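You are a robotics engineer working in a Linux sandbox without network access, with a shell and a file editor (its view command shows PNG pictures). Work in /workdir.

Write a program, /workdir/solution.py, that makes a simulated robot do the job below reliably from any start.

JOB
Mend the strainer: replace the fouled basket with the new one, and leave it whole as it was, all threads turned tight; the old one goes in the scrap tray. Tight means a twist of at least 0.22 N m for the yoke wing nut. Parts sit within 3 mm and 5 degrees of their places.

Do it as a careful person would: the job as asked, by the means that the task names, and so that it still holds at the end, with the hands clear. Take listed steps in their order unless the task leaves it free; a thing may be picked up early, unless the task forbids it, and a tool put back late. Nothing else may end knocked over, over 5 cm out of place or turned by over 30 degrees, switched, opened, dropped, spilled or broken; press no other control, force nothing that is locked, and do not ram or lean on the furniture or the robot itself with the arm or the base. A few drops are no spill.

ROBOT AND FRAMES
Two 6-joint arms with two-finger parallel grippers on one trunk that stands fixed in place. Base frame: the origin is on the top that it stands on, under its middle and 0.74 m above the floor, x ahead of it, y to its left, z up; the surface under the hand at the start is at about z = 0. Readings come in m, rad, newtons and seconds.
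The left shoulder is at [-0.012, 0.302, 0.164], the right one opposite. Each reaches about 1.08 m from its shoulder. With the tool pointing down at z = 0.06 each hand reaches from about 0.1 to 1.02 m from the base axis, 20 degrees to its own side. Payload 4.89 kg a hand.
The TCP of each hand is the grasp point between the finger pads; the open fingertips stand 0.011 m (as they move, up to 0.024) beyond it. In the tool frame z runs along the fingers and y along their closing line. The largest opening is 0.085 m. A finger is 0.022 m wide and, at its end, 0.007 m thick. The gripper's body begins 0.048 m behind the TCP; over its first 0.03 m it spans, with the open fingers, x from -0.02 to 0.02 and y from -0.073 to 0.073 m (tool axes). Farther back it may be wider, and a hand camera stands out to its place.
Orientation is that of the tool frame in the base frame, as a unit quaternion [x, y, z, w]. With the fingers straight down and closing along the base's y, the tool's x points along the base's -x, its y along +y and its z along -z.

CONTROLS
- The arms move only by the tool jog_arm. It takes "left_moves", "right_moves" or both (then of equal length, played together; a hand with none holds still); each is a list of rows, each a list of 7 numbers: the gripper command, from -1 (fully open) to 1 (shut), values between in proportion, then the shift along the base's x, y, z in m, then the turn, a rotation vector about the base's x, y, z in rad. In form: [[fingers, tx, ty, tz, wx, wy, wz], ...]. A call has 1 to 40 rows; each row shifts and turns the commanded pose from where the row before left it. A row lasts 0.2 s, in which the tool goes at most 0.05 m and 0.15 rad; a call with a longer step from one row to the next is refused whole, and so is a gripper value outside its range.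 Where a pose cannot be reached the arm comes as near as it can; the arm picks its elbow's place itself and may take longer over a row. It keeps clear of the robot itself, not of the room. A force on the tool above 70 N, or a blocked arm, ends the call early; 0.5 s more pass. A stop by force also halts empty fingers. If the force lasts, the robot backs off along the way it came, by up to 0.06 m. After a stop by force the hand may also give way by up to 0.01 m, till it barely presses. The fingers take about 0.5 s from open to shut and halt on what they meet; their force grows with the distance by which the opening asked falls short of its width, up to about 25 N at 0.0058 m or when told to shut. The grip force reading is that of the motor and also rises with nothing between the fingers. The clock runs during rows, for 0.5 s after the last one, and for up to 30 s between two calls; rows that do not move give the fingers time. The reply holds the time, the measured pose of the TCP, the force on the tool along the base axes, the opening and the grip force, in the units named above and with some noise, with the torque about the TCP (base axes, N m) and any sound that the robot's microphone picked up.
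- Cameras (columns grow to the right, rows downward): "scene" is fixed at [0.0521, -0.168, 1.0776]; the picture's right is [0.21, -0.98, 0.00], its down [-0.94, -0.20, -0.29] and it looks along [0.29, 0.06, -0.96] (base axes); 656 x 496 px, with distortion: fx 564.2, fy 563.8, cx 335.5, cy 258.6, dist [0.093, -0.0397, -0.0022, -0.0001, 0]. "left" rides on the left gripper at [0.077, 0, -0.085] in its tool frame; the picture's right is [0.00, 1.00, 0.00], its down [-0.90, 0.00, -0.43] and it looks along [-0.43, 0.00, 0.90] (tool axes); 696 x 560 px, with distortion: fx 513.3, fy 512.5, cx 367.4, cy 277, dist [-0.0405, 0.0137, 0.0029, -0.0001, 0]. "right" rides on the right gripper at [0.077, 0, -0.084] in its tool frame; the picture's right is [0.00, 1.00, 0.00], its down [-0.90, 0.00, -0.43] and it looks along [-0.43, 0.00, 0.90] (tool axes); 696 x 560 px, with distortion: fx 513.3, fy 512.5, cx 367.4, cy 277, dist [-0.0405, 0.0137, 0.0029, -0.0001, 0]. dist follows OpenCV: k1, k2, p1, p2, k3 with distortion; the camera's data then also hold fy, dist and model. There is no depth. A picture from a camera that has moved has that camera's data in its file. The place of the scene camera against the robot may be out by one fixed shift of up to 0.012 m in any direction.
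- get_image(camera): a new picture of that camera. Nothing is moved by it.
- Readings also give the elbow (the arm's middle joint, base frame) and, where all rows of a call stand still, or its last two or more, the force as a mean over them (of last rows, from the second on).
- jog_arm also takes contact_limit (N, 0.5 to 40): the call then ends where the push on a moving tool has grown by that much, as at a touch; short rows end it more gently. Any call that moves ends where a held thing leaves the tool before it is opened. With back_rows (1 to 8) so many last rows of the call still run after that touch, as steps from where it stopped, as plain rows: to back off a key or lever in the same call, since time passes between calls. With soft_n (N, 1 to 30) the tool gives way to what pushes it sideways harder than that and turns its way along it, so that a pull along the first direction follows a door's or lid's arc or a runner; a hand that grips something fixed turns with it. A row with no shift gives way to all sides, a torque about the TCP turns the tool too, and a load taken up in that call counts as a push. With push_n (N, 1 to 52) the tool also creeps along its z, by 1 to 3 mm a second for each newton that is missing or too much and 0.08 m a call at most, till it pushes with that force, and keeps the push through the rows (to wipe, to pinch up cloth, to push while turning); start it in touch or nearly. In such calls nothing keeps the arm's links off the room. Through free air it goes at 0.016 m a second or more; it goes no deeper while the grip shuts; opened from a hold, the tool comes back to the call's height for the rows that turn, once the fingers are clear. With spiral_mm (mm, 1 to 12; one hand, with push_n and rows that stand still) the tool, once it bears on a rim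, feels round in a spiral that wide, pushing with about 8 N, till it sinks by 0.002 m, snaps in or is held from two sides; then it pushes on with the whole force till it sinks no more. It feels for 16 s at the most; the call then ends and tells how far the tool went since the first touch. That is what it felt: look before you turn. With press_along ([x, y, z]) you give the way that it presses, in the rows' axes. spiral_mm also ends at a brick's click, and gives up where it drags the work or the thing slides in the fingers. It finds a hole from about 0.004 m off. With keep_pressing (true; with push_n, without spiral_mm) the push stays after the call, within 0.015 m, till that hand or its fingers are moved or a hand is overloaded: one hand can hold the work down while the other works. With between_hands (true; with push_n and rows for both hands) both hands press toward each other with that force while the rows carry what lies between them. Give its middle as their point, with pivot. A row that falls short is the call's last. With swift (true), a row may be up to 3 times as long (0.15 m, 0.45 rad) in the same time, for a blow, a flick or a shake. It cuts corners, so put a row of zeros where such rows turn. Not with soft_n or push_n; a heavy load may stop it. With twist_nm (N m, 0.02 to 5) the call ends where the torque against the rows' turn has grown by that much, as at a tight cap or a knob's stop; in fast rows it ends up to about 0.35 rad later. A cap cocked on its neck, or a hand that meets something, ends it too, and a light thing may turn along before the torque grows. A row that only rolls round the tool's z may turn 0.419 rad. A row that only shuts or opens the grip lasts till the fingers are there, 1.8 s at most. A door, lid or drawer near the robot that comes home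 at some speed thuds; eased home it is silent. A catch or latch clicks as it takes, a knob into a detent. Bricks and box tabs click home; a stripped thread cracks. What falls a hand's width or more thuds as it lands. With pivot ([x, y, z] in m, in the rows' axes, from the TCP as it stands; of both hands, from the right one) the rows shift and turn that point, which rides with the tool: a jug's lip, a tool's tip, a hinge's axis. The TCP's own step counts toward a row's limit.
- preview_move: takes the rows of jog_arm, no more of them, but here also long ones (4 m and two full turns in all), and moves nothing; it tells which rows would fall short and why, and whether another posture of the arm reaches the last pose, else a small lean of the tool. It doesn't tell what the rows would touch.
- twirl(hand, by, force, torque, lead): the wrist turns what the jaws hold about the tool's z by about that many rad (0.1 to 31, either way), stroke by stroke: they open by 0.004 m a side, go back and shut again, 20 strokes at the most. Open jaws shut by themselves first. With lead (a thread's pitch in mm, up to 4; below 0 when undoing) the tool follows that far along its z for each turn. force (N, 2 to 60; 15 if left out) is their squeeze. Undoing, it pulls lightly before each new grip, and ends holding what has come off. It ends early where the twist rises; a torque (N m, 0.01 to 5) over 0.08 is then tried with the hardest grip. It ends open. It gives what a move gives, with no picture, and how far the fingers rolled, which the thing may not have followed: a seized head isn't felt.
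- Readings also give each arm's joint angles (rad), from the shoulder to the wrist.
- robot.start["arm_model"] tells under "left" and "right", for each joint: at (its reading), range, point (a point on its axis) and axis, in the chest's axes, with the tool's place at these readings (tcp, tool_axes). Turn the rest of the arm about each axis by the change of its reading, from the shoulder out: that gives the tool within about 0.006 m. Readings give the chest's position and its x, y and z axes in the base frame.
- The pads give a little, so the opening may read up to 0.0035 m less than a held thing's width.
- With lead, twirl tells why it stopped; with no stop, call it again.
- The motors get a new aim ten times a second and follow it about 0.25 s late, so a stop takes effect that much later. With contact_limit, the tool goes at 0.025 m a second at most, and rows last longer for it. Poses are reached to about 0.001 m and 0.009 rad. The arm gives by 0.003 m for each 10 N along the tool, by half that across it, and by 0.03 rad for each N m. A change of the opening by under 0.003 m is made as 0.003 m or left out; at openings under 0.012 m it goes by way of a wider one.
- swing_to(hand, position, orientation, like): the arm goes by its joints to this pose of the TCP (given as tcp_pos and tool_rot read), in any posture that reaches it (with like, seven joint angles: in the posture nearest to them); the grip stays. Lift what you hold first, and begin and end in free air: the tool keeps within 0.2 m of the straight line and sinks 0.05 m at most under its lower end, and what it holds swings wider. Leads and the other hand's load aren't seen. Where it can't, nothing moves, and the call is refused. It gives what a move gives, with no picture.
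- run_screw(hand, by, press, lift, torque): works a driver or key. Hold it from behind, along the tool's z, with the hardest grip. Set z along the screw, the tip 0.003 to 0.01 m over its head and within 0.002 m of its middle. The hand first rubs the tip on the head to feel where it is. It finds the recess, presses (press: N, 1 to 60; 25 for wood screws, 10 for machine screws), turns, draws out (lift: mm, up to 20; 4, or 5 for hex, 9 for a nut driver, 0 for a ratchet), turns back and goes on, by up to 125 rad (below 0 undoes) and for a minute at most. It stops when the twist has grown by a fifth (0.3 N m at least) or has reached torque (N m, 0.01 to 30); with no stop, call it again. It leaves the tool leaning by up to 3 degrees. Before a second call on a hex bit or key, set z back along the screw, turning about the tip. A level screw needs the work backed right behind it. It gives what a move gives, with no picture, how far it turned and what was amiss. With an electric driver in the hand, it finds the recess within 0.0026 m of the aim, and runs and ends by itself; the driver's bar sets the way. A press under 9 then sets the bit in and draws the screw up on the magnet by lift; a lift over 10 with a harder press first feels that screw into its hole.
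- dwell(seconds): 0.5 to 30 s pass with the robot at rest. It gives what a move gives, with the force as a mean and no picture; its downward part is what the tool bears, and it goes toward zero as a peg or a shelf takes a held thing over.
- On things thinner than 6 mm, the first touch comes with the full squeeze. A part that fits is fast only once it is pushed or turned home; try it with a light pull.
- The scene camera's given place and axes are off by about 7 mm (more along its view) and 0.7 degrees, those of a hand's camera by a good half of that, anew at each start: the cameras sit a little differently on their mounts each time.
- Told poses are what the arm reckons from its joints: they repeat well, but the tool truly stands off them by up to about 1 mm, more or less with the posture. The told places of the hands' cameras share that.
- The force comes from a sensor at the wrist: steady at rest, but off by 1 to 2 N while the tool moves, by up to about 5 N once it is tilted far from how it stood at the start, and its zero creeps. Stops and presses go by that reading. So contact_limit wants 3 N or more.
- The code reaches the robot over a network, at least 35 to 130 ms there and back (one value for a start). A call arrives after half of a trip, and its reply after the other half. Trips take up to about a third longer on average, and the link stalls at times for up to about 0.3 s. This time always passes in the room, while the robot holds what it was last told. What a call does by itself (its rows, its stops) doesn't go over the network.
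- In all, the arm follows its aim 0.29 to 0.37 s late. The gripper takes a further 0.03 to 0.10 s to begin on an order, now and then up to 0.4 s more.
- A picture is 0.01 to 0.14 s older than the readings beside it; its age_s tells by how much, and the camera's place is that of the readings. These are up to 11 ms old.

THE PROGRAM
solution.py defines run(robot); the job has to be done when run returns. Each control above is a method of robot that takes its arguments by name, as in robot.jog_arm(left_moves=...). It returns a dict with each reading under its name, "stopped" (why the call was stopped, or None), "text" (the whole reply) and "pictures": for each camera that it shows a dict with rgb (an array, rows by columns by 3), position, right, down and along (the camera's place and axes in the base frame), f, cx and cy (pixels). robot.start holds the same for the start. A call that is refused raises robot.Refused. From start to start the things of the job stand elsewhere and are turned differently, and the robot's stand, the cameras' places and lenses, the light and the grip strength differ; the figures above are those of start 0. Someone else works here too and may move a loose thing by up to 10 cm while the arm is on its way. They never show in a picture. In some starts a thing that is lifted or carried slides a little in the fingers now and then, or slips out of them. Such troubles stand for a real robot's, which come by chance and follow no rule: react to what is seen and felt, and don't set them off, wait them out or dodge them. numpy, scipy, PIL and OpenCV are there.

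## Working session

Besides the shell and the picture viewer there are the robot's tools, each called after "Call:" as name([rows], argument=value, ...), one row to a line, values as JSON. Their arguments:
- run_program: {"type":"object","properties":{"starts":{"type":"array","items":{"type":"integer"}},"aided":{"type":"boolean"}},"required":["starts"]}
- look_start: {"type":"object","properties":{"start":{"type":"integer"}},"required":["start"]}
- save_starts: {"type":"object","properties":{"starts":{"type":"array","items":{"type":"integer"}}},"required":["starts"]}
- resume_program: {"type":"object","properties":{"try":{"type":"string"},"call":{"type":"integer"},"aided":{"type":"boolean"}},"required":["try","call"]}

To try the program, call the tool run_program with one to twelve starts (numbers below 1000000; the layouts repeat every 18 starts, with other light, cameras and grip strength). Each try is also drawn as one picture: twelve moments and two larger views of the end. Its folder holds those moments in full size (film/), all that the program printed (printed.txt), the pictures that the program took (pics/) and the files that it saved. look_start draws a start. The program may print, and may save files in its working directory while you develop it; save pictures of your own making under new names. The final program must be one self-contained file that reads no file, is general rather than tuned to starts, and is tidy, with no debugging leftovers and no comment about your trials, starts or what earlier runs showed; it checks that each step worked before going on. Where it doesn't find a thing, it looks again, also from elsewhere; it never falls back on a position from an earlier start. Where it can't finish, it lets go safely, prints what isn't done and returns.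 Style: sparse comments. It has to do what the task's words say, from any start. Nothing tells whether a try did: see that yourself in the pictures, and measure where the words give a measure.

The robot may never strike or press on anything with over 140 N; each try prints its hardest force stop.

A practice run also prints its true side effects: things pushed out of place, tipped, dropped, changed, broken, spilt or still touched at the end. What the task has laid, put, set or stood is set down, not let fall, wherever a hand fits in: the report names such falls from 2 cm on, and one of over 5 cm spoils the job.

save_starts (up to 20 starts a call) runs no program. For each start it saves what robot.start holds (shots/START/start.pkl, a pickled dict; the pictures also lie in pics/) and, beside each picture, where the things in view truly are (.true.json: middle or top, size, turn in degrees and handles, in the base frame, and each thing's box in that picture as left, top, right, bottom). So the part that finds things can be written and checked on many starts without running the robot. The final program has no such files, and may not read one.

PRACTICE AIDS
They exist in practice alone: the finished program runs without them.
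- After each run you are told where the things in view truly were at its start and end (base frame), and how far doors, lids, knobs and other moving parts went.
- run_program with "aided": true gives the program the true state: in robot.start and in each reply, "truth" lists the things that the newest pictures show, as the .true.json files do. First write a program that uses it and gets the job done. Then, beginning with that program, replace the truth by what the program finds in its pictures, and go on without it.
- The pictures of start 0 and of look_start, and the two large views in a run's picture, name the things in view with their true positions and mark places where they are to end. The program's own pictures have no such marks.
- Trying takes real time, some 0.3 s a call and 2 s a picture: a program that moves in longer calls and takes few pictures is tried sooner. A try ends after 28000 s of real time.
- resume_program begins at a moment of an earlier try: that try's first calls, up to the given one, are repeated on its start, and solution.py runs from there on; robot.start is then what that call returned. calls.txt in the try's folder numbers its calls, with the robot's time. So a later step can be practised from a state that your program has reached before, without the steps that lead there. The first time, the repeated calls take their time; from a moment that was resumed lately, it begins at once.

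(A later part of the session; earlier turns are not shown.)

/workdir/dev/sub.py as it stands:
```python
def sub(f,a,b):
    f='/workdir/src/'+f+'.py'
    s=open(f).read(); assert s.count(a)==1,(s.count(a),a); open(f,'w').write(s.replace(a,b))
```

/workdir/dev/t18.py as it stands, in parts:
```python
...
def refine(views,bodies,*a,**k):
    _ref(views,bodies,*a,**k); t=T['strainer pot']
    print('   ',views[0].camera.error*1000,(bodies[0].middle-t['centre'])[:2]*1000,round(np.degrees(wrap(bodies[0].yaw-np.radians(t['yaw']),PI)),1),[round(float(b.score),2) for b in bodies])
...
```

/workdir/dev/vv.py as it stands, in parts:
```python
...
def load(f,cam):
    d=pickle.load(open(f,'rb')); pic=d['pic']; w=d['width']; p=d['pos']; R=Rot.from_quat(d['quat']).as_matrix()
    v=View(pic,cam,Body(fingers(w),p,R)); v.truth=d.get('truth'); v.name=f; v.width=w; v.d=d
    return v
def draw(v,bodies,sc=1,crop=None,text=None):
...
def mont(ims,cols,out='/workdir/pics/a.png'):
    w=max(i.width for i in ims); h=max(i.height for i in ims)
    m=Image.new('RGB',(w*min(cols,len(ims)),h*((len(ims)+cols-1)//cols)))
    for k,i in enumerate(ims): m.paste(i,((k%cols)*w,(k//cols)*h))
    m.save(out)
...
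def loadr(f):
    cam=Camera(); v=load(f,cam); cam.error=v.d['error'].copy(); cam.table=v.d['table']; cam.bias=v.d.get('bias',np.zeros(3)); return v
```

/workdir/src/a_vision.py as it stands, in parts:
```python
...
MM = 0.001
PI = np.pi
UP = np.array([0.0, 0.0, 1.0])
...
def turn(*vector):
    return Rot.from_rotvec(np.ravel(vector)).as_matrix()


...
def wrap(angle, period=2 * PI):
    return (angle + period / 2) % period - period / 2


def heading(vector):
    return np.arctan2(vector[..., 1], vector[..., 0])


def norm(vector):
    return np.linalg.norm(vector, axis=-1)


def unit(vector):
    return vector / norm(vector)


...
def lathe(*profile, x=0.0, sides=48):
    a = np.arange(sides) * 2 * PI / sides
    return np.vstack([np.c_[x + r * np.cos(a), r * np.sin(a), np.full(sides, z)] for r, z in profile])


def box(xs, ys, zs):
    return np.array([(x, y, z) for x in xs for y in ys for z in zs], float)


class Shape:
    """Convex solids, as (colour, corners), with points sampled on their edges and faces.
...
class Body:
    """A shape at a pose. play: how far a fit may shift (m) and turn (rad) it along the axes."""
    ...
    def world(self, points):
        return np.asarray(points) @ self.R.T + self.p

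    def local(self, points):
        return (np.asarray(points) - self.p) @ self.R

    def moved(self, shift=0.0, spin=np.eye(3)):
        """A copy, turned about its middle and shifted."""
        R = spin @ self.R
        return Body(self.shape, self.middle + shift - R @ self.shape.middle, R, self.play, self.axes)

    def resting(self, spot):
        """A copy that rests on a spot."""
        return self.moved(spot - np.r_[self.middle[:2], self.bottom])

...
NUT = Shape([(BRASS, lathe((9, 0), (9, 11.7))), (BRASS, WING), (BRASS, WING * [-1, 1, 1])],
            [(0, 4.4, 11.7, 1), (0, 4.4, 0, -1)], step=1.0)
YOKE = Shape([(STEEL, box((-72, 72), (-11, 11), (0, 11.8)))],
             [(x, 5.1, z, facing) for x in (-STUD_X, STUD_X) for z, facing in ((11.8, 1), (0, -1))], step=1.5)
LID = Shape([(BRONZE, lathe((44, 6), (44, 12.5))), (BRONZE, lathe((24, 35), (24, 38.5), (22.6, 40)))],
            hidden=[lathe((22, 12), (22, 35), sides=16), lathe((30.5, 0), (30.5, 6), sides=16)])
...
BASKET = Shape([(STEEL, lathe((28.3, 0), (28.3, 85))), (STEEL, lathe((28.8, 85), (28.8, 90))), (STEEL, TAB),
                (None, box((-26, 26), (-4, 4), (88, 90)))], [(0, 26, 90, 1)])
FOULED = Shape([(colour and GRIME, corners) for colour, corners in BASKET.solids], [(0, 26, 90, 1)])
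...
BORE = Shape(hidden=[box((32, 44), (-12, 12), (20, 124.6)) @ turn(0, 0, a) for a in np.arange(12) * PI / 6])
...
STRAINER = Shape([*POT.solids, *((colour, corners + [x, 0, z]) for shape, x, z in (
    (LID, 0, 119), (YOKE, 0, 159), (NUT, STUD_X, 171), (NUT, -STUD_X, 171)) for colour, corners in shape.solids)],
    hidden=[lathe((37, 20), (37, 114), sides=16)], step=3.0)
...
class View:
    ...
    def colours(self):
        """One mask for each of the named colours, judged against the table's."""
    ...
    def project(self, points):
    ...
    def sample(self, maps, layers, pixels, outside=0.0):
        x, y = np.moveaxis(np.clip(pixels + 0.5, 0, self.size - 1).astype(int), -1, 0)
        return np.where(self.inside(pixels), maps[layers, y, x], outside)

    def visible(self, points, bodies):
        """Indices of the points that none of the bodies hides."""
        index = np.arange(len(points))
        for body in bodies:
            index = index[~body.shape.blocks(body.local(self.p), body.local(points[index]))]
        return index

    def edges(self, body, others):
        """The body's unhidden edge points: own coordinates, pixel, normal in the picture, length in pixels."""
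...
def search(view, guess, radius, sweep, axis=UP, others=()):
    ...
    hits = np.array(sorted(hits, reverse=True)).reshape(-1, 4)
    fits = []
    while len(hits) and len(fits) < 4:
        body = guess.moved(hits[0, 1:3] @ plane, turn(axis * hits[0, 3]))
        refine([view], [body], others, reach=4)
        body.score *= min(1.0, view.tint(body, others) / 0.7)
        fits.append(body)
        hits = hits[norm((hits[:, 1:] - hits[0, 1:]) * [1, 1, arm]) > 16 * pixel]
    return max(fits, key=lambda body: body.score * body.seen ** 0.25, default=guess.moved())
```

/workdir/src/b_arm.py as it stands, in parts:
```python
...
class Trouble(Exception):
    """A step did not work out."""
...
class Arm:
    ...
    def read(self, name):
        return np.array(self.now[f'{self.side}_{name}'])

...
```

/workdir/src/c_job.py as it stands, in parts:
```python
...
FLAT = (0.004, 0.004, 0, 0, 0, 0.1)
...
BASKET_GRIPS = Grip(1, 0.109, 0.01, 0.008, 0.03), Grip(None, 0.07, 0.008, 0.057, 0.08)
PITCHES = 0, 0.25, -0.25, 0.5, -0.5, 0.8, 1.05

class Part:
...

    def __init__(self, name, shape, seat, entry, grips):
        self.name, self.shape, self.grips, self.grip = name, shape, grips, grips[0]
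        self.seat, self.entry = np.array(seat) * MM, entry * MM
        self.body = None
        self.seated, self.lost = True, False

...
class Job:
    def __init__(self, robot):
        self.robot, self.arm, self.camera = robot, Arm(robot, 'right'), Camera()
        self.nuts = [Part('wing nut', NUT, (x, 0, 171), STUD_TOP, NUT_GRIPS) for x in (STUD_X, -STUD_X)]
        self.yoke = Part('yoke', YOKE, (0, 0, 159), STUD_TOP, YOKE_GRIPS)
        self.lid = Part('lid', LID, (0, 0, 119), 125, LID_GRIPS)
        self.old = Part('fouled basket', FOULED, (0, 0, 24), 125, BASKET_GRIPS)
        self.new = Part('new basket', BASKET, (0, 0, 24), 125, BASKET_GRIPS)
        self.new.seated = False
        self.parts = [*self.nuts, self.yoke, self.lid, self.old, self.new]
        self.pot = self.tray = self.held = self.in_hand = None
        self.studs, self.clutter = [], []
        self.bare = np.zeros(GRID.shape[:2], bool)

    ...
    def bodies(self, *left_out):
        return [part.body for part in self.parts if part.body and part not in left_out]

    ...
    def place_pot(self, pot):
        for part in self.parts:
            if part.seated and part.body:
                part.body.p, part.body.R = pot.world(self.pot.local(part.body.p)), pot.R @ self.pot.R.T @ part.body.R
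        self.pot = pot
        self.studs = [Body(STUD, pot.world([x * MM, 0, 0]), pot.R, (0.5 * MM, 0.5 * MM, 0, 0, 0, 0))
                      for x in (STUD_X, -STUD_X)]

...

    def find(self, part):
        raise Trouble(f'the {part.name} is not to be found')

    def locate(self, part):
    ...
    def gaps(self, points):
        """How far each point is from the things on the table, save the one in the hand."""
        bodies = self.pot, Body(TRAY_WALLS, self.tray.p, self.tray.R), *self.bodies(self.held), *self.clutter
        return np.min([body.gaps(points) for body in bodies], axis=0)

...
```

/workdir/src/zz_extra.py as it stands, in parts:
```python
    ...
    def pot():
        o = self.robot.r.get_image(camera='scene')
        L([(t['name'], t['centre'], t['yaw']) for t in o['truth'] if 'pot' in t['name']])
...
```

View /workdir/pics/a.png

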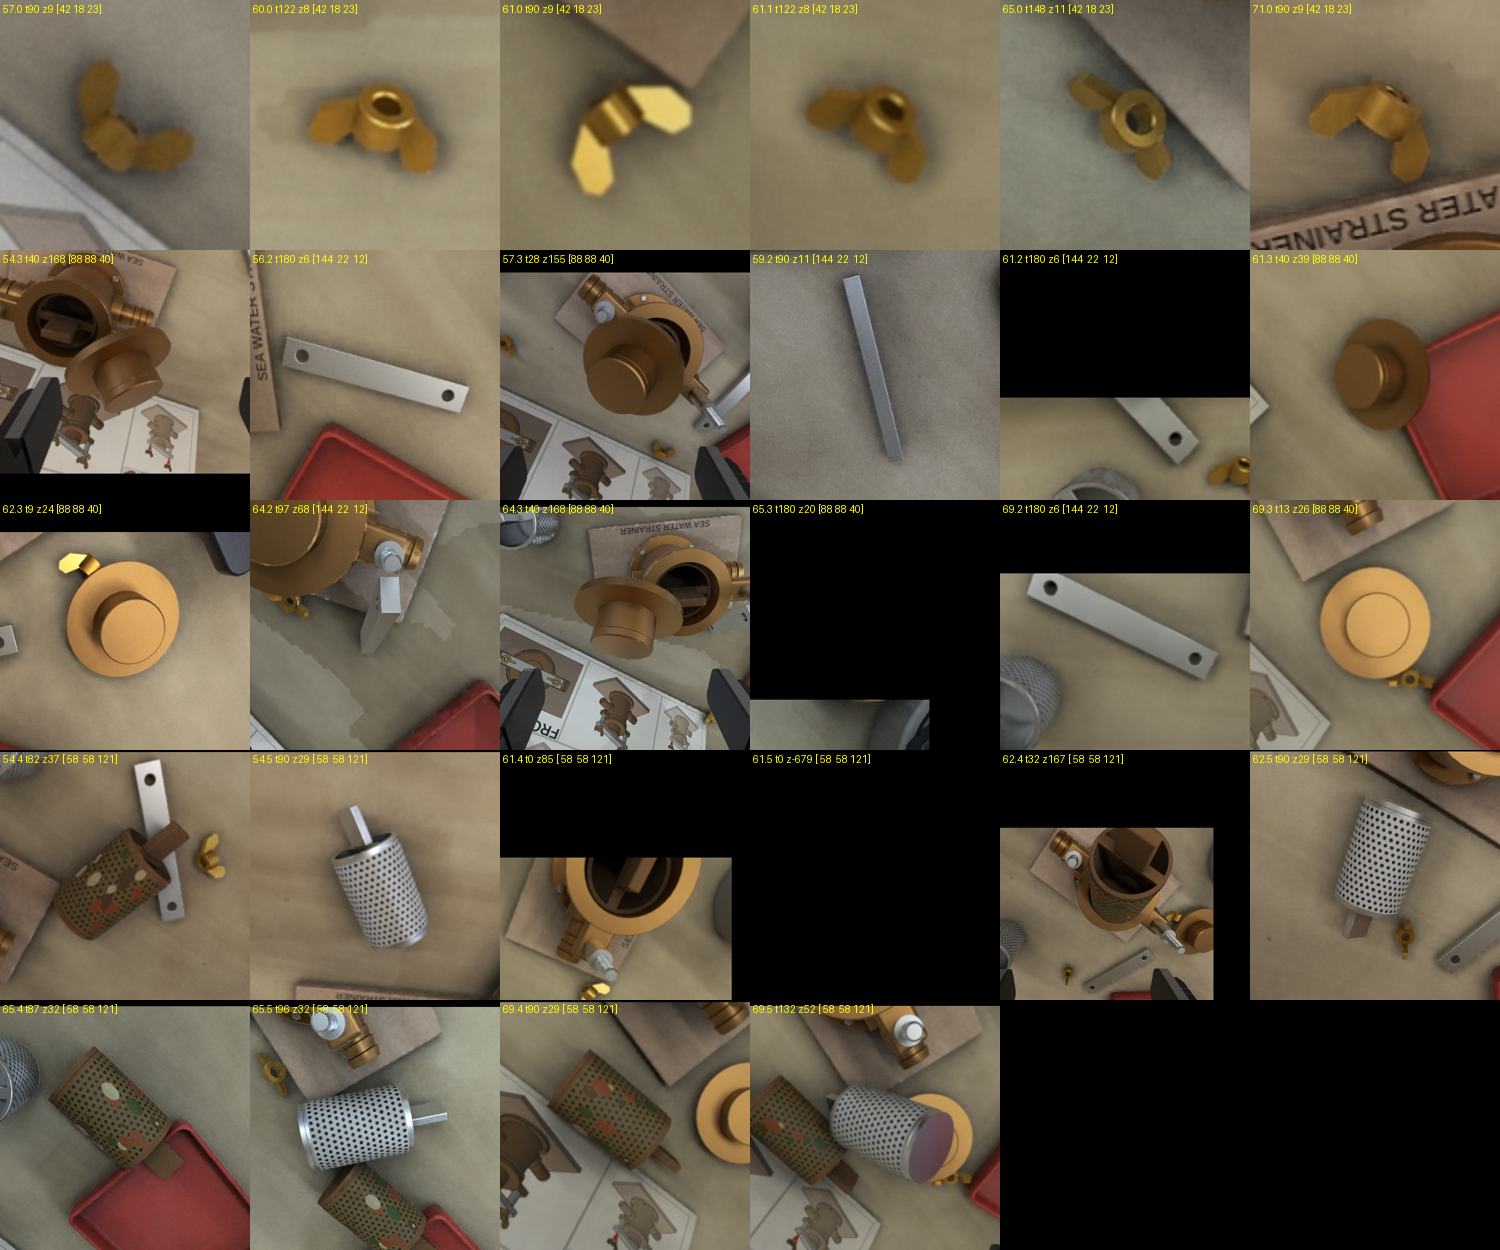

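```bash
cd /workdir/dev; python3 - <<'E'
from sub import sub
sub('a_vision','''    def tint(self, body, others=()):
''','''    def likeness(self, body, shifts):
        """A rough measure of how well the body's edges fit at each of these shifts."""
        points, _, normals, length = self.edges(body, [])
        bins = np.round(heading(normals) * 8 / PI).astype(int) % 8
        return self.sample(self.lines, bins, self.project(body.world(points) + shifts[:, None]), 0.15) @ length

    def tint(self, body, others=()):
''')
sub('a_vision','''        grid = grid[view.visible(guess.middle + grid @ plane, [view.hand])]
''','''        grid = grid[view.visible(guess.middle + grid @ plane, [view.hand, *others])]
''')
sub('a_vision','''        refine([view], [body], others, reach=4)
        body.score *= min(1.0, view.tint(body, others) / 0.7)
        fits.append(body)
''','''        fits.append(fitted([view], body, others))
''')
sub('a_vision','''        body = guess.moved(hits[0, 1:3] @ plane, turn(axis * hits[0, 3]))
        fits.append(fitted([view], body, others))
''','''        fits.append(fitted([view], guess.moved(hits[0, 1:3] @ plane, turn(axis * hits[0, 3])), others))
''')
sub('a_vision','''def search(view''','''def fitted(views, guess, others, reach=4):
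    """The guess fitted to the views, with a score that also asks for the right colour."""
    body = guess.moved()
    refine(views, [body], others, reach)
    body.score *= min(1.0, max(view.tint(body, others) for view in views) / 0.7)
    return body


def search(view''')
sub('c_job','''        body = guess.moved()
        refine([view], [body], others, reach=4)
        body.score *= min(1.0, view.tint(body, others) / 0.7)
''','''        body = fitted([view], guess, others)
''')
E
cat > fd.py <<'E'
from vv import *
import types
exec(''.join(open(f'/workdir/src/{n}.py').read() for n in ('b_arm','c_job')))
st=pickle.load(open('/workdir/shots/0/start.pkl','rb'))
np.set_printoptions(precision=1)
def case(f):
    D=pickle.load(open(f,'rb')); d=f.rsplit('/',1)[0]
    j=Job(types.SimpleNamespace(start=st)); dec=lambda o:o and Body(globals()[o[0]],o[1],o[2],FLAT)
    j.pot=dec(D['pot']); j.tray=dec(D['tray']); j.place_pot(j.pot); j.bare=D['bare']; j.clutter=[Body(Shape(hidden=[c]),np.zeros(3)) for c in D['clutter']]
    for p,(b,s) in zip(j.parts,D['parts']): p.body,p.seated=dec(b),s
    V=[loadr(f'{d}/v{i:03d}.pkl') for i in range(D['first'],D['n1']+4)]
    return j,j.parts[D['index']],V[:-3],V[-3:],D['truth'],f"{d[-2:]}.{D['index']}"
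FILES=[f for f in sorted(glob.glob('../runs/021_*/drop*.pk')) if not any(k in f for k in ('t61','t66','t57'))]
E
cat > t20.py <<'E'
from fd import *
def T(a,b=0): return turn(np.radians(a),0,0)@turn(0,0,np.radians(b))
POSES={NUT:[T(0),T(90),T(135)],YOKE:[T(0),T(90)],LID:[T(0),T(35),T(180)],BASKET:[T(0),T(90,45)],FOULED:[T(0),T(90,45)]}
for f in FILES[int(sys.argv[1])::2]:
    j,part,O,V,t,name=case(f); view=O[-1]; t0=time.time(); c=np.array(t['centre'])
    others=[j.pot,*j.bodies(part),*j.clutter]; H=[]
    for k,R in enumerate(POSES[part.shape]):
        for spot,rad in ((np.r_[view.p[:2],0],0.3),(j.pot.p+UP*(0.17 if part.shape in(NUT,YOKE) else 0.125),0.1)):
            g=Body(part.shape,np.zeros(3),R,(.006,.006,.005,.1,.1,.15)).resting(spot)
            b=search(view,g,rad,PI/2 if k==0 else PI,others=others)
            ray=unit(c-view.p); off=norm(np.cross(b.middle-view.p,ray))
            H.append((b.score*(b.seen**.25),b.score,off,k,spot[2]>0))
    H.sort(reverse=True)
    print(name,part.name[:6],f"t{t['tilt']} z{c[2]*1000:.0f} {time.time()-t0:.0f}s",' '.join(f"{'*' if h[2]<0.025 else ''}{h[3]}{'u' if h[4] else ''}:{h[1]:.2f}" for h in H[:5]),flush=True)
E
export OMP_NUM_THREADS=1 OPENBLAS_NUM_THREADS=1; (python3 t20.py 0 > /tmp/a1 &  python3 t20.py 1 > /tmp/a3; wait); cat /tmp/a1 /tmp/a3 | sort -k2,2 -k1,1
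```

```text
54.4 fouled t82 z37 13s 1:0.52 *1u:0.29 0u:0.18 *0:0.15
62.4 fouled t32 z167 13s *0:0.24 *0u:0.18 *1:0.23 1u:0.17
65.4 fouled t87 z32 15s 1:0.25 0:0.24 0u:0.17 1u:0.10
69.4 fouled t90 z29 13s 1:0.39 *1u:0.24 0:0.17 0u:0.13
54.3 lid t40 z168 10s *1u:0.58 0u:0.40 2u:0.28 *1:0.20 2:0.18
56.3 lid t0 z139 6s *0u:0.70 *2u:0.26 *1u:0.17 1:0.01 0:0.01
59.3 lid t0 z139 6s *0u:0.76 *1u:0.29 *2u:0.26 0:0.03 2:0.01
60.3 lid t0 z139 5s *0u:0.73 *2u:0.31 *1u:0.20 2:0.03 0:0.02
62.3 lid t9 z24 6s *0:0.57 0u:0.45 *1:0.40 *2:0.44 2u:0.34
64.3 lid t40 z168 6s *1u:0.66 0u:0.43 *1:0.29 2u:0.31 *2:0.29
65.3 lid t180 z20 7s *2:0.71 0u:0.49 *1:0.50 *0:0.44 1u:0.25
69.3 lid t13 z26 7s *0:0.71 *2:0.85 *1:0.71 0u:0.49 1u:0.26
71.3 lid t0 z139 5s *0u:0.69 *1u:0.27 *2u:0.28 1:0.04 0:0.03
54.5 new ba t90 z29 8s 1:0.44 *0:0.21 0u:0.00 1u:0.00
62.5 new ba t90 z29 5s *1:0.51 0:0.22 1u:0.05 0u:0.04
65.5 new ba t96 z32 9s *1:0.32 *0:0.24 *0u:0.15 *1u:0.12
69.5 new ba t132 z52 6s 0:0.16 1:0.16 0u:0.00 1u:0.00
54.0 wing n t0 z12 3s *0:0.45 *2:0.28 *1:0.18 1u:0.16 2u:0.10
54.1 wing n t0 z183 2s *0u:0.48 *2u:0.13 2:0.14 *1u:0.11 1:0.05
56.0 wing n t0 z12 2s *0:0.36 1u:0.22 0u:0.17 2u:0.16 1:0.00
56.1 wing n t0 z12 3s *0:0.50 0u:0.09 *2:0.11 1u:0.09 *1:0.09
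59.0 wing n t0 z12 3s *0:0.56 1u:0.27 2u:0.18 0u:0.17 *2:0.19
59.1 wing n t0 z12 3s *0:0.54 *2:0.30 1u:0.19 *1:0.18 0u:0.15
60.0 wing n t122 z8 3s *2:0.48 *1:0.32 1u:0.24 *0:0.26 0u:0.18
60.1 wing n t0 z12 2s *0:0.52 2:0.45 1:0.38 1u:0.17 2u:0.13
62.0 wing n t0 z12 2s *0:0.50 2u:0.15 1u:0.15 *2:0.11 0u:0.10
62.1 wing n t0 z12 3s *0:0.49 1u:0.26 2u:0.15 *1:0.15 *2:0.14
64.0 wing n t0 z12 2s *0:0.53 1u:0.27 *2:0.23 0u:0.18 *1:0.21
64.1 wing n t0 z12 2s *0:0.48 1u:0.19 *2:0.17 *1:0.13 0u:0.10
65.0 wing n t148 z11 2s 1u:0.27 *0:0.29 *2:0.26 0u:0.17 *1:0.18
65.1 wing n t0 z12 2s *0:0.52 1u:0.26 2:0.25 0u:0.15 2u:0.15
69.0 wing n t0 z12 2s *0:0.46 1u:0.27 0u:0.18 2u:0.15 *1:0.13
69.1 wing n t0 z12 3s *0:0.34 1u:0.22 *1:0.24 0u:0.14 2u:0.14
71.0 wing n t90 z9 4s *1:0.55 *2:0.43 1u:0.25 *0:0.21 2u:0.17
71.1 wing n t0 z27 3s 2:0.35 1:0.34 1u:0.22 0u:0.15 2u:0.14
54.2 yoke t0 z6 9s *0:0.64 *1:0.56 1u:0.48 0u:0.38
56.2 yoke t180 z6 9s *0:0.86 *1:0.62 1u:0.49 0u:0.31
59.2 yoke t90 z11 5s *1:0.70 *0:0.35 *1u:0.27 *0u:0.08
60.2 yoke t0 z6 8s *0:0.65 *1:0.45 *1u:0.38 *0u:0.27
64.2 yoke t97 z68 9s 1:0.39 0:0.25 1u:0.19 0u:0.11
65.2 yoke t0 z6 8s *0:0.65 *1:0.61 *1u:0.42 0u:0.25
69.2 yoke t180 z6 8s *0:0.71 *1:0.58 *1u:0.40 0u:0.16
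71.2 yoke t0 z6 5s *0:0.90 *1:0.45 1u:0.04 0u:0.02
```

```bash
cd /workdir/dev; cat > t21.py <<'E'
from fd import *
def T(a,b=0): return turn(np.radians(a),0,0)@turn(0,0,np.radians(b))
ims=[]
for f in FILES:
    if f[-4] not in '45': continue
    j,part,O,V,t,name=case(f); view=O[-1]; c=np.array(t['centre'])
    others=[j.pot,*j.bodies(part),*j.clutter]
    g=Body(part.shape,np.zeros(3),T(90,45),(.006,.006,.005,.1,.1,.15)).resting(np.r_[c[:2],0])
    b=search(view,g,0.06,PI,others=others); x,y=view.project(c)
    ims.append(draw(view,[b],2,(x,y,180,150),f'{name} {b.score:.2f} {view.tint(b,others):.2f}'))
    m=Image.fromarray((view.colours[part.shape.colours[0]]*255).astype(np.uint8)).convert('RGB').crop((int(x-90),int(y-75),int(x+90),int(y+75))).resize((360,300)); ims.append(m)
mont(ims,4)
E
python3 t21.py
```

```text
(no output)
```

View /workdir/pics/a.png

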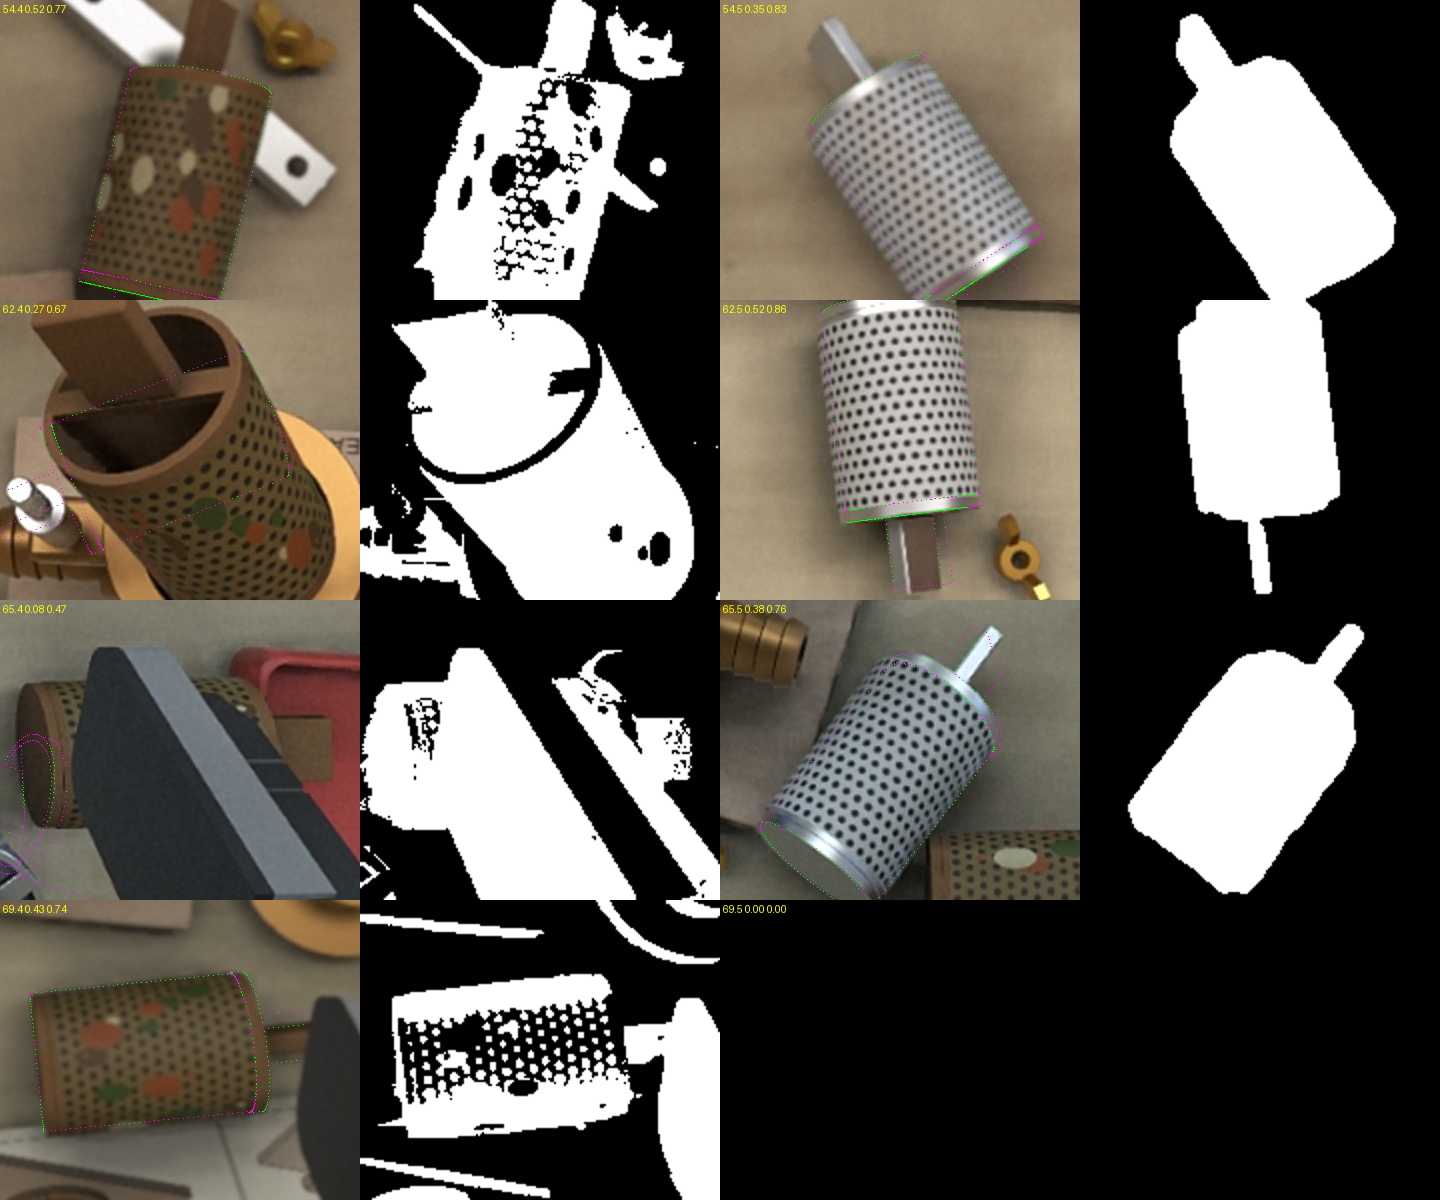

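```bash
cd /workdir/dev; python3 - <<'E'
from sub import sub
sub('a_vision','''    return max(fits, key=lambda body: body.score * body.seen ** 0.25, default=guess.moved())
''','''    return max(fits, key=merit, default=guess.moved())


def pinpoint(views, guess, others):
    """A fit from the first view, slid along that view's ray to agree with the rest, then fitted in any pose."""
    shifts = np.outer(np.arange(-0.04, 0.05, 1.5 * MM), unit(views[0].p - guess.middle))
    body = guess.moved(shifts[sum(view.likeness(guess, shifts) for view in views[1:]).argmax()])
    body.play = np.array([0.005, 0.005, 0.005, 0.2, 0.2, 0.2])
    return fitted(views, fitted(views, body, others, 6), others, 3)


def merit(body):
    return body.score * body.seen ** 0.25
''')
sub('c_job','''    def find(self, part):
        raise Trouble(f'the {part.name} is not to be found')
''','''    def hunt(self, view, part, areas):
        """The best fit of the part for each way that it may lie and each area (spot, radius); the best first."""
        others = [self.pot, *self.bodies(part), *self.clutter]
        fits = [search(view, Body(part.shape, np.zeros(3), R, (0.006, 0.006, 0.005, 0.1, 0.1, 0.15)).resting(spot),
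                       radius, PI, others=others) for R in part.poses for spot, radius in areas]
        return sorted((body for body in fits if body.score > 0.15), key=merit, reverse=True)

    def inspect(self, part, views, spot):
        """The part's pose near a spot that best explains the views, of those that do not run through other things."""
        views = sorted(views, key=lambda view: norm(view.project(spot) - view.size * [0.5, 0.35]))
        solids, fits = [Body(BORE, self.pot.p), *self.bodies(part)], []
        for first in range(2):
            for guess in self.hunt(views[first], part, [(spot, 0.04)])[:4]:
                body = pinpoint(views[first:] + views[:first], guess, [self.pot, *self.bodies(part)])
                skin = body.world(part.shape.skin)
                if body.bottom > -0.004 and max(np.mean(solid.gaps(skin) < 0) for solid in solids) < 0.1:
                    fits.append(body)
        return max(fits, key=merit, default=None)

    def find(self, part):
        raise Trouble(f'the {part.name} is not to be found')
''')
sub('c_job','''PITCHES = 0,''','''
# How a part may lie: its tilt and its roll about its own axis, in degrees.
NUT_POSES = (0, 0), (90, 0), (122, 0), (150, 0), (180, 0), (45, 90)
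YOKE_POSES = (0, 0), (90, 0), (25, 90), (60, 90)
LID_POSES = (0, 0), (20, 0), (40, 0), (125, 0), (180, 0)
BASKET_POSES = (0, 0), (90, 0), (90, 45), (90, 90), (90, 135), (30, 0), (30, 90), (125, 45)
PITCHES = 0,''')
sub('c_job','''    def __init__(self, name, shape, seat, entry, grips):
''','''    def __init__(self, name, shape, seat, entry, grips, poses):
''')
sub('c_job','''        self.body = None
''','''        self.poses = [Rot.from_euler('XZ', pose, degrees=True).as_matrix() for pose in poses]
        self.body = None
''')
for a in ('NUT','YOKE','LID'): sub('c_job',f', {a}_GRIPS)',f', {a}_GRIPS, {a}_POSES)')
sub('c_job','FOULED, (0, 0, 24), 125, BASKET_GRIPS)','FOULED, (0, 0, 24), 125, BASKET_GRIPS, BASKET_POSES)')
sub('c_job',' BASKET, (0, 0, 24), 125, BASKET_GRIPS)',' BASKET, (0, 0, 24), 125, BASKET_GRIPS, BASKET_POSES)')
E
cat > t22.py <<'E'
from fd import *
out={}
for f in [f for f in FILES if f[-4] in sys.argv[2]][int(sys.argv[1])::2]:
    j,part,O,V,t,name=case(f); t0=time.time(); c=np.array(t['centre'])
    spot=np.r_[c[:2]+0.005,0 if c[2]<0.1 else 0.17 if part.shape in (NUT,YOKE) else 0.125]
    b=j.inspect(part,[O[-1],*V],spot)
    if b is None: print(name,'none'); continue
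    print(name,part.name[:6],f"t{t['tilt']} z{c[2]*1000:.0f} {time.time()-t0:.0f}s -> s{b.score:.2f}/{b.seen:.0f} tilt {np.degrees(b.tilt):.0f} yaw {np.degrees(wrap(b.yaw-np.radians(t['yaw']),PI)):.0f} bot {b.bottom*1000:.1f}",(b.middle-c)*1000,flush=True)
    pickle.dump((b.p,b.R),open(f'/tmp/fit{name}.pk','wb'))
E
export OMP_NUM_THREADS=1 OPENBLAS_NUM_THREADS=1; (python3 t22.py 0 012345 > /tmp/a1 &  python3 t22.py 1 012345 > /tmp/a3; wait); cat /tmp/a1 /tmp/a3 | sort -k2,2 -k1,1
```

```text
54.4 fouled t82 z37 21s -> s0.34/4284 tilt 87 yaw -6 bot 8.4 [-0.6 -0.2  2.5]
62.4 fouled t32 z167 36s -> s0.35/6893 tilt 32 yaw -38 bot 98.9 [ 0.9  0.6 -1.9]
65.4 fouled t87 z32 21s -> s0.41/3344 tilt 92 yaw -1 bot 3.0 [-0.5  0.   0.7]
69.4 fouled t90 z29 19s -> s0.37/3709 tilt 96 yaw -61 bot -1.2 [-1.1 -0.   1.5]
54.3 lid t40 z168 18s -> s0.49/5973 tilt 40 yaw 65 bot 129.4 [-0.   0.1  0.4]
56.3 lid t0 z139 23s -> s0.55/6212 tilt 0 yaw -80 bot 119.2 [-0.  -0.4  0.2]
59.3 lid t0 z139 25s -> s0.57/6506 tilt 0 yaw 68 bot 119.2 [-0.5 -0.3  0.3]
60.3 lid t0 z139 22s -> s0.55/6144 tilt 0 yaw -25 bot 119.3 [ 0.1 -0.1  0.3]
62.3 lid t9 z24 10s -> s0.64/4248 tilt 9 yaw -15 bot -0.3 [-0.   0.5  0.4]
64.3 lid t40 z168 23s -> s0.61/6433 tilt 40 yaw -10 bot 129.3 [0.5 0.3 0.3]
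65.3 lid t180 z20 8s -> s0.69/1333 tilt 180 yaw 15 bot -1.5 [-0.9 -0.8 -1.3]
69.3 lid t13 z26 11s -> s0.60/4291 tilt 14 yaw 70 bot -0.3 [-1.   0.   0.3]
71.3 lid t0 z139 25s -> s0.60/6436 tilt 0 yaw 35 bot 119.6 [ 0.4 -0.   0.7]
54.5 new ba t90 z29 20s -> s0.36/3576 tilt 88 yaw -5 bot -3.6 [ 2.2 -0.4 -1.9]
62.5 new ba t90 z29 18s -> s0.41/4324 tilt 87 yaw 1 bot -2.5 [-0.9  1.3 -0.5]
65.5 new ba t96 z32 22s -> s0.40/3727 tilt 95 yaw 9 bot -0.7 [ 2.  -0.8 -1.3]
69.5 new ba t132 z52 19s -> s0.39/2298 tilt 133 yaw -51 bot 1.3 [ 0.3  0.9 -0.7]
54.0 wing n t0 z12 4s -> s0.48/1310 tilt 2 yaw 0 bot -2.3 [ 0.7 -0.7 -2.5]
54.1 wing n t0 z183 10s -> s0.52/2476 tilt 0 yaw 1 bot 171.1 [ 0.8 -0.3 -0.4]
56.0 wing n t0 z12 3s -> s0.53/1144 tilt 1 yaw -0 bot -2.1 [ 0.1 -0.8 -2.4]
56.1 wing n t0 z12 4s -> s0.54/1250 tilt 1 yaw -0 bot -2.0 [ 0.3  0.3 -2.4]
59.0 wing n t0 z12 3s -> s0.61/1329 tilt 0 yaw 1 bot -1.8 [-0.3 -0.2 -2.2]
59.1 wing n t0 z12 4s -> s0.59/1324 tilt 1 yaw 0 bot -1.9 [-0.  -0.8 -2.2]
60.0 wing n t122 z8 4s -> s0.50/1239 tilt 122 yaw -0 bot -2.7 [ 0.9 -0.2 -2.3]
60.1 wing n t0 z12 3s -> s0.55/1240 tilt 1 yaw -1 bot -2.4 [ 0.8 -0.3 -2.7]
62.0 wing n t0 z12 4s -> s0.58/1197 tilt 1 yaw -0 bot -2.0 [-0.3  0.4 -2.3]
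62.1 wing n t0 z12 3s -> s0.57/1254 tilt 1 yaw -0 bot -1.3 [ 0.2 -0.1 -1.7]
64.0 wing n t0 z12 3s -> s0.62/1308 tilt 0 yaw -0 bot -1.0 [-0.1 -0.1 -1.5]
64.1 wing n t0 z12 4s -> s0.57/1312 tilt 1 yaw 0 bot -0.4 [-0.5  0.6 -0.7]
65.0 wing n t148 z11 4s -> s0.57/1234 tilt 148 yaw -0 bot -2.5 [ 0.1 -0.6 -2.3]
65.1 wing n t0 z12 4s -> s0.59/1286 tilt 1 yaw 0 bot -2.4 [ 0.3 -0.6 -2.7]
69.0 wing n t0 z12 4s -> s0.48/1293 tilt 1 yaw 0 bot -1.4 [ 0.3 -0.  -1.7]
69.1 wing n t0 z12 4s -> s0.43/1293 tilt 2 yaw 0 bot -1.9 [ 0.  -0.1 -2.1]
71.0 wing n t90 z9 3s -> s0.59/1266 tilt 90 yaw 1 bot -1.7 [-0.1  0.4 -1.7]
71.1 wing n t0 z27 1s -> s0.27/1061 tilt 44 yaw 9 bot 13.7 [-0.5  0.1  1.2]
54.2 yoke t0 z6 8s -> s0.63/3216 tilt 2 yaw 0 bot -0.6 [ 0.4 -0.2 -0.3]
56.2 yoke t180 z6 8s -> s0.76/3214 tilt 2 yaw 0 bot -2.5 [-0.8 -0.3 -2.2]
59.2 yoke t90 z11 7s -> s0.67/2841 tilt 81 yaw -0 bot -2.4 [ 0.5 -1.5 -1.6]
60.2 yoke t0 z6 6s -> s0.64/2575 tilt 7 yaw -0 bot -3.1 [-0.  -0.7 -1.4]
64.2 yoke t97 z68 3s -> s0.14/1939 tilt 60 yaw 15 bot 2.1 [-31.8 -11.7  -0.3]
65.2 yoke t0 z6 7s -> s0.73/3251 tilt 8 yaw 0 bot -3.6 [ 0.  -1.1 -1.8]
69.2 yoke t180 z6 8s -> s0.70/3163 tilt 1 yaw 1 bot -1.3 [-0.7 -0.4 -1.3]
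71.2 yoke t0 z6 8s -> s0.65/2750 tilt 8 yaw 0 bot -3.7 [-0.5  1.1 -2.2]
```

```bash
cd /workdir/dev; cat > t23.py <<'E'
from fd import *
ims=[]
for n in sys.argv[1:]:
    f=[f for f in FILES if f'start{n[:2]}/drop{n[-1]}' in f][0]
    j,part,O,V,t,name=case(f); c=np.array(t['centre']); b=Body(part.shape,*pickle.load(open(f'/tmp/fit{name}.pk','rb')))
    print(j.pot.local(c))
    for v in [O[-1],*V]:
        x,y=v.project(c); ims.append(draw(v,[b,j.pot],2,(x,y,180,150),name))
mont(ims,4)
E
python3 t23.py 71.1 64.2 69.4
```

```text
[-0.1 -0.   0. ]
[-0.1  0.1  0.1]
[ 0.1 -0.1  0. ]
```

View /workdir/pics/a.png

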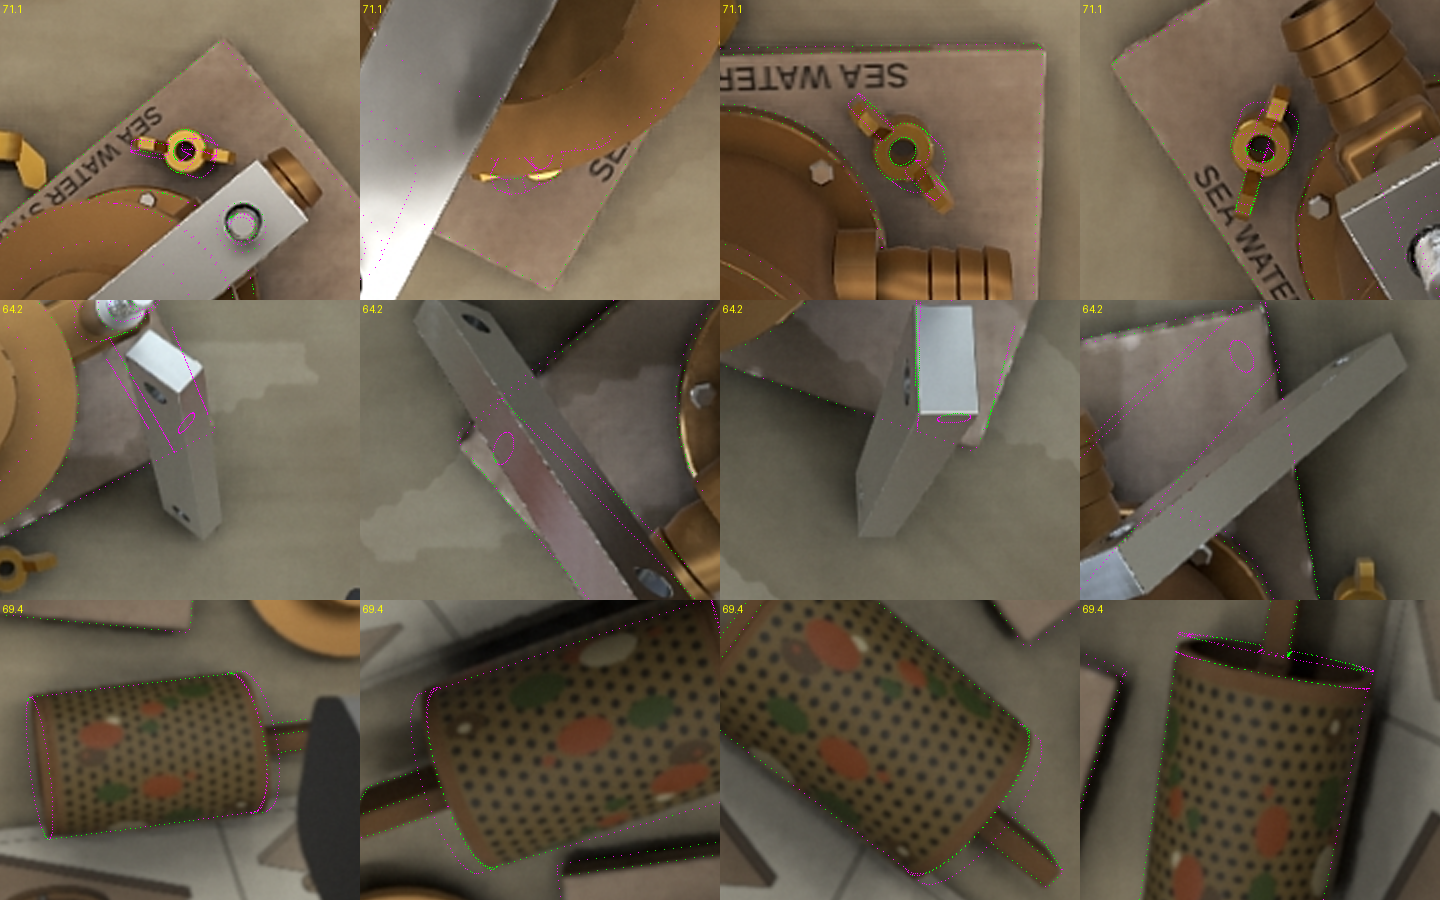

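```bash
cd /workdir/dev; export OMP_NUM_THREADS=1 OPENBLAS_NUM_THREADS=1; cat > t24.py <<'E'
from fd import *
C=pickle.load(open('cal.pkl','rb'))
for d,(n,p,R,table) in list(C.items())[16:24]:
    S=pickle.load(open(d+'/state02.pk','rb')); V=[loadr(f'{d}/v{i:03d}.pkl') for i in range(n-3,n+1)]
    for v in V: v.camera.error=S['error']; v.camera.bias=S['bias']
    pot=Body(STRAINER,*S['pot'][2:4]); body=Body(Shape(STRAINER.solids[1:],hidden=[lathe((37, 20), (37, 114), sides=16), box((-85, 85), (-13, 13), (45, 110))]),pot.p,pot.R); out=[]
    for a,b,h in ((100,65,12),(100,65,14),(100,65,16),(99,64,16),(99,64,14),(100,65,18)):
        B=Body(Shape([(None,box((-a,a),(-b,b),(0,h)))]),pot.p,pot.R,np.array(FLAT)*1e-4); refine(V,[B],[body],reach=1); out.append(round(float(B.score),2))
    print(d[-2:],out)
E
python3 t24.py
```

```text
72 [0.78, 0.71, 0.62, 0.38, 0.38, 0.59]
73 [0.76, 0.68, 0.56, 0.37, 0.38, 0.48]
74 [0.63, 0.58, 0.48, 0.38, 0.36, 0.43]
75 [0.79, 0.72, 0.57, 0.46, 0.4, 0.47]
76 [0.74, 0.68, 0.55, 0.4, 0.37, 0.48]
77 [0.74, 0.68, 0.59, 0.36, 0.35, 0.52]
78 [0.75, 0.71, 0.6, 0.38, 0.35, 0.53]
79 [0.68, 0.61, 0.48, 0.47, 0.42, 0.38]
```

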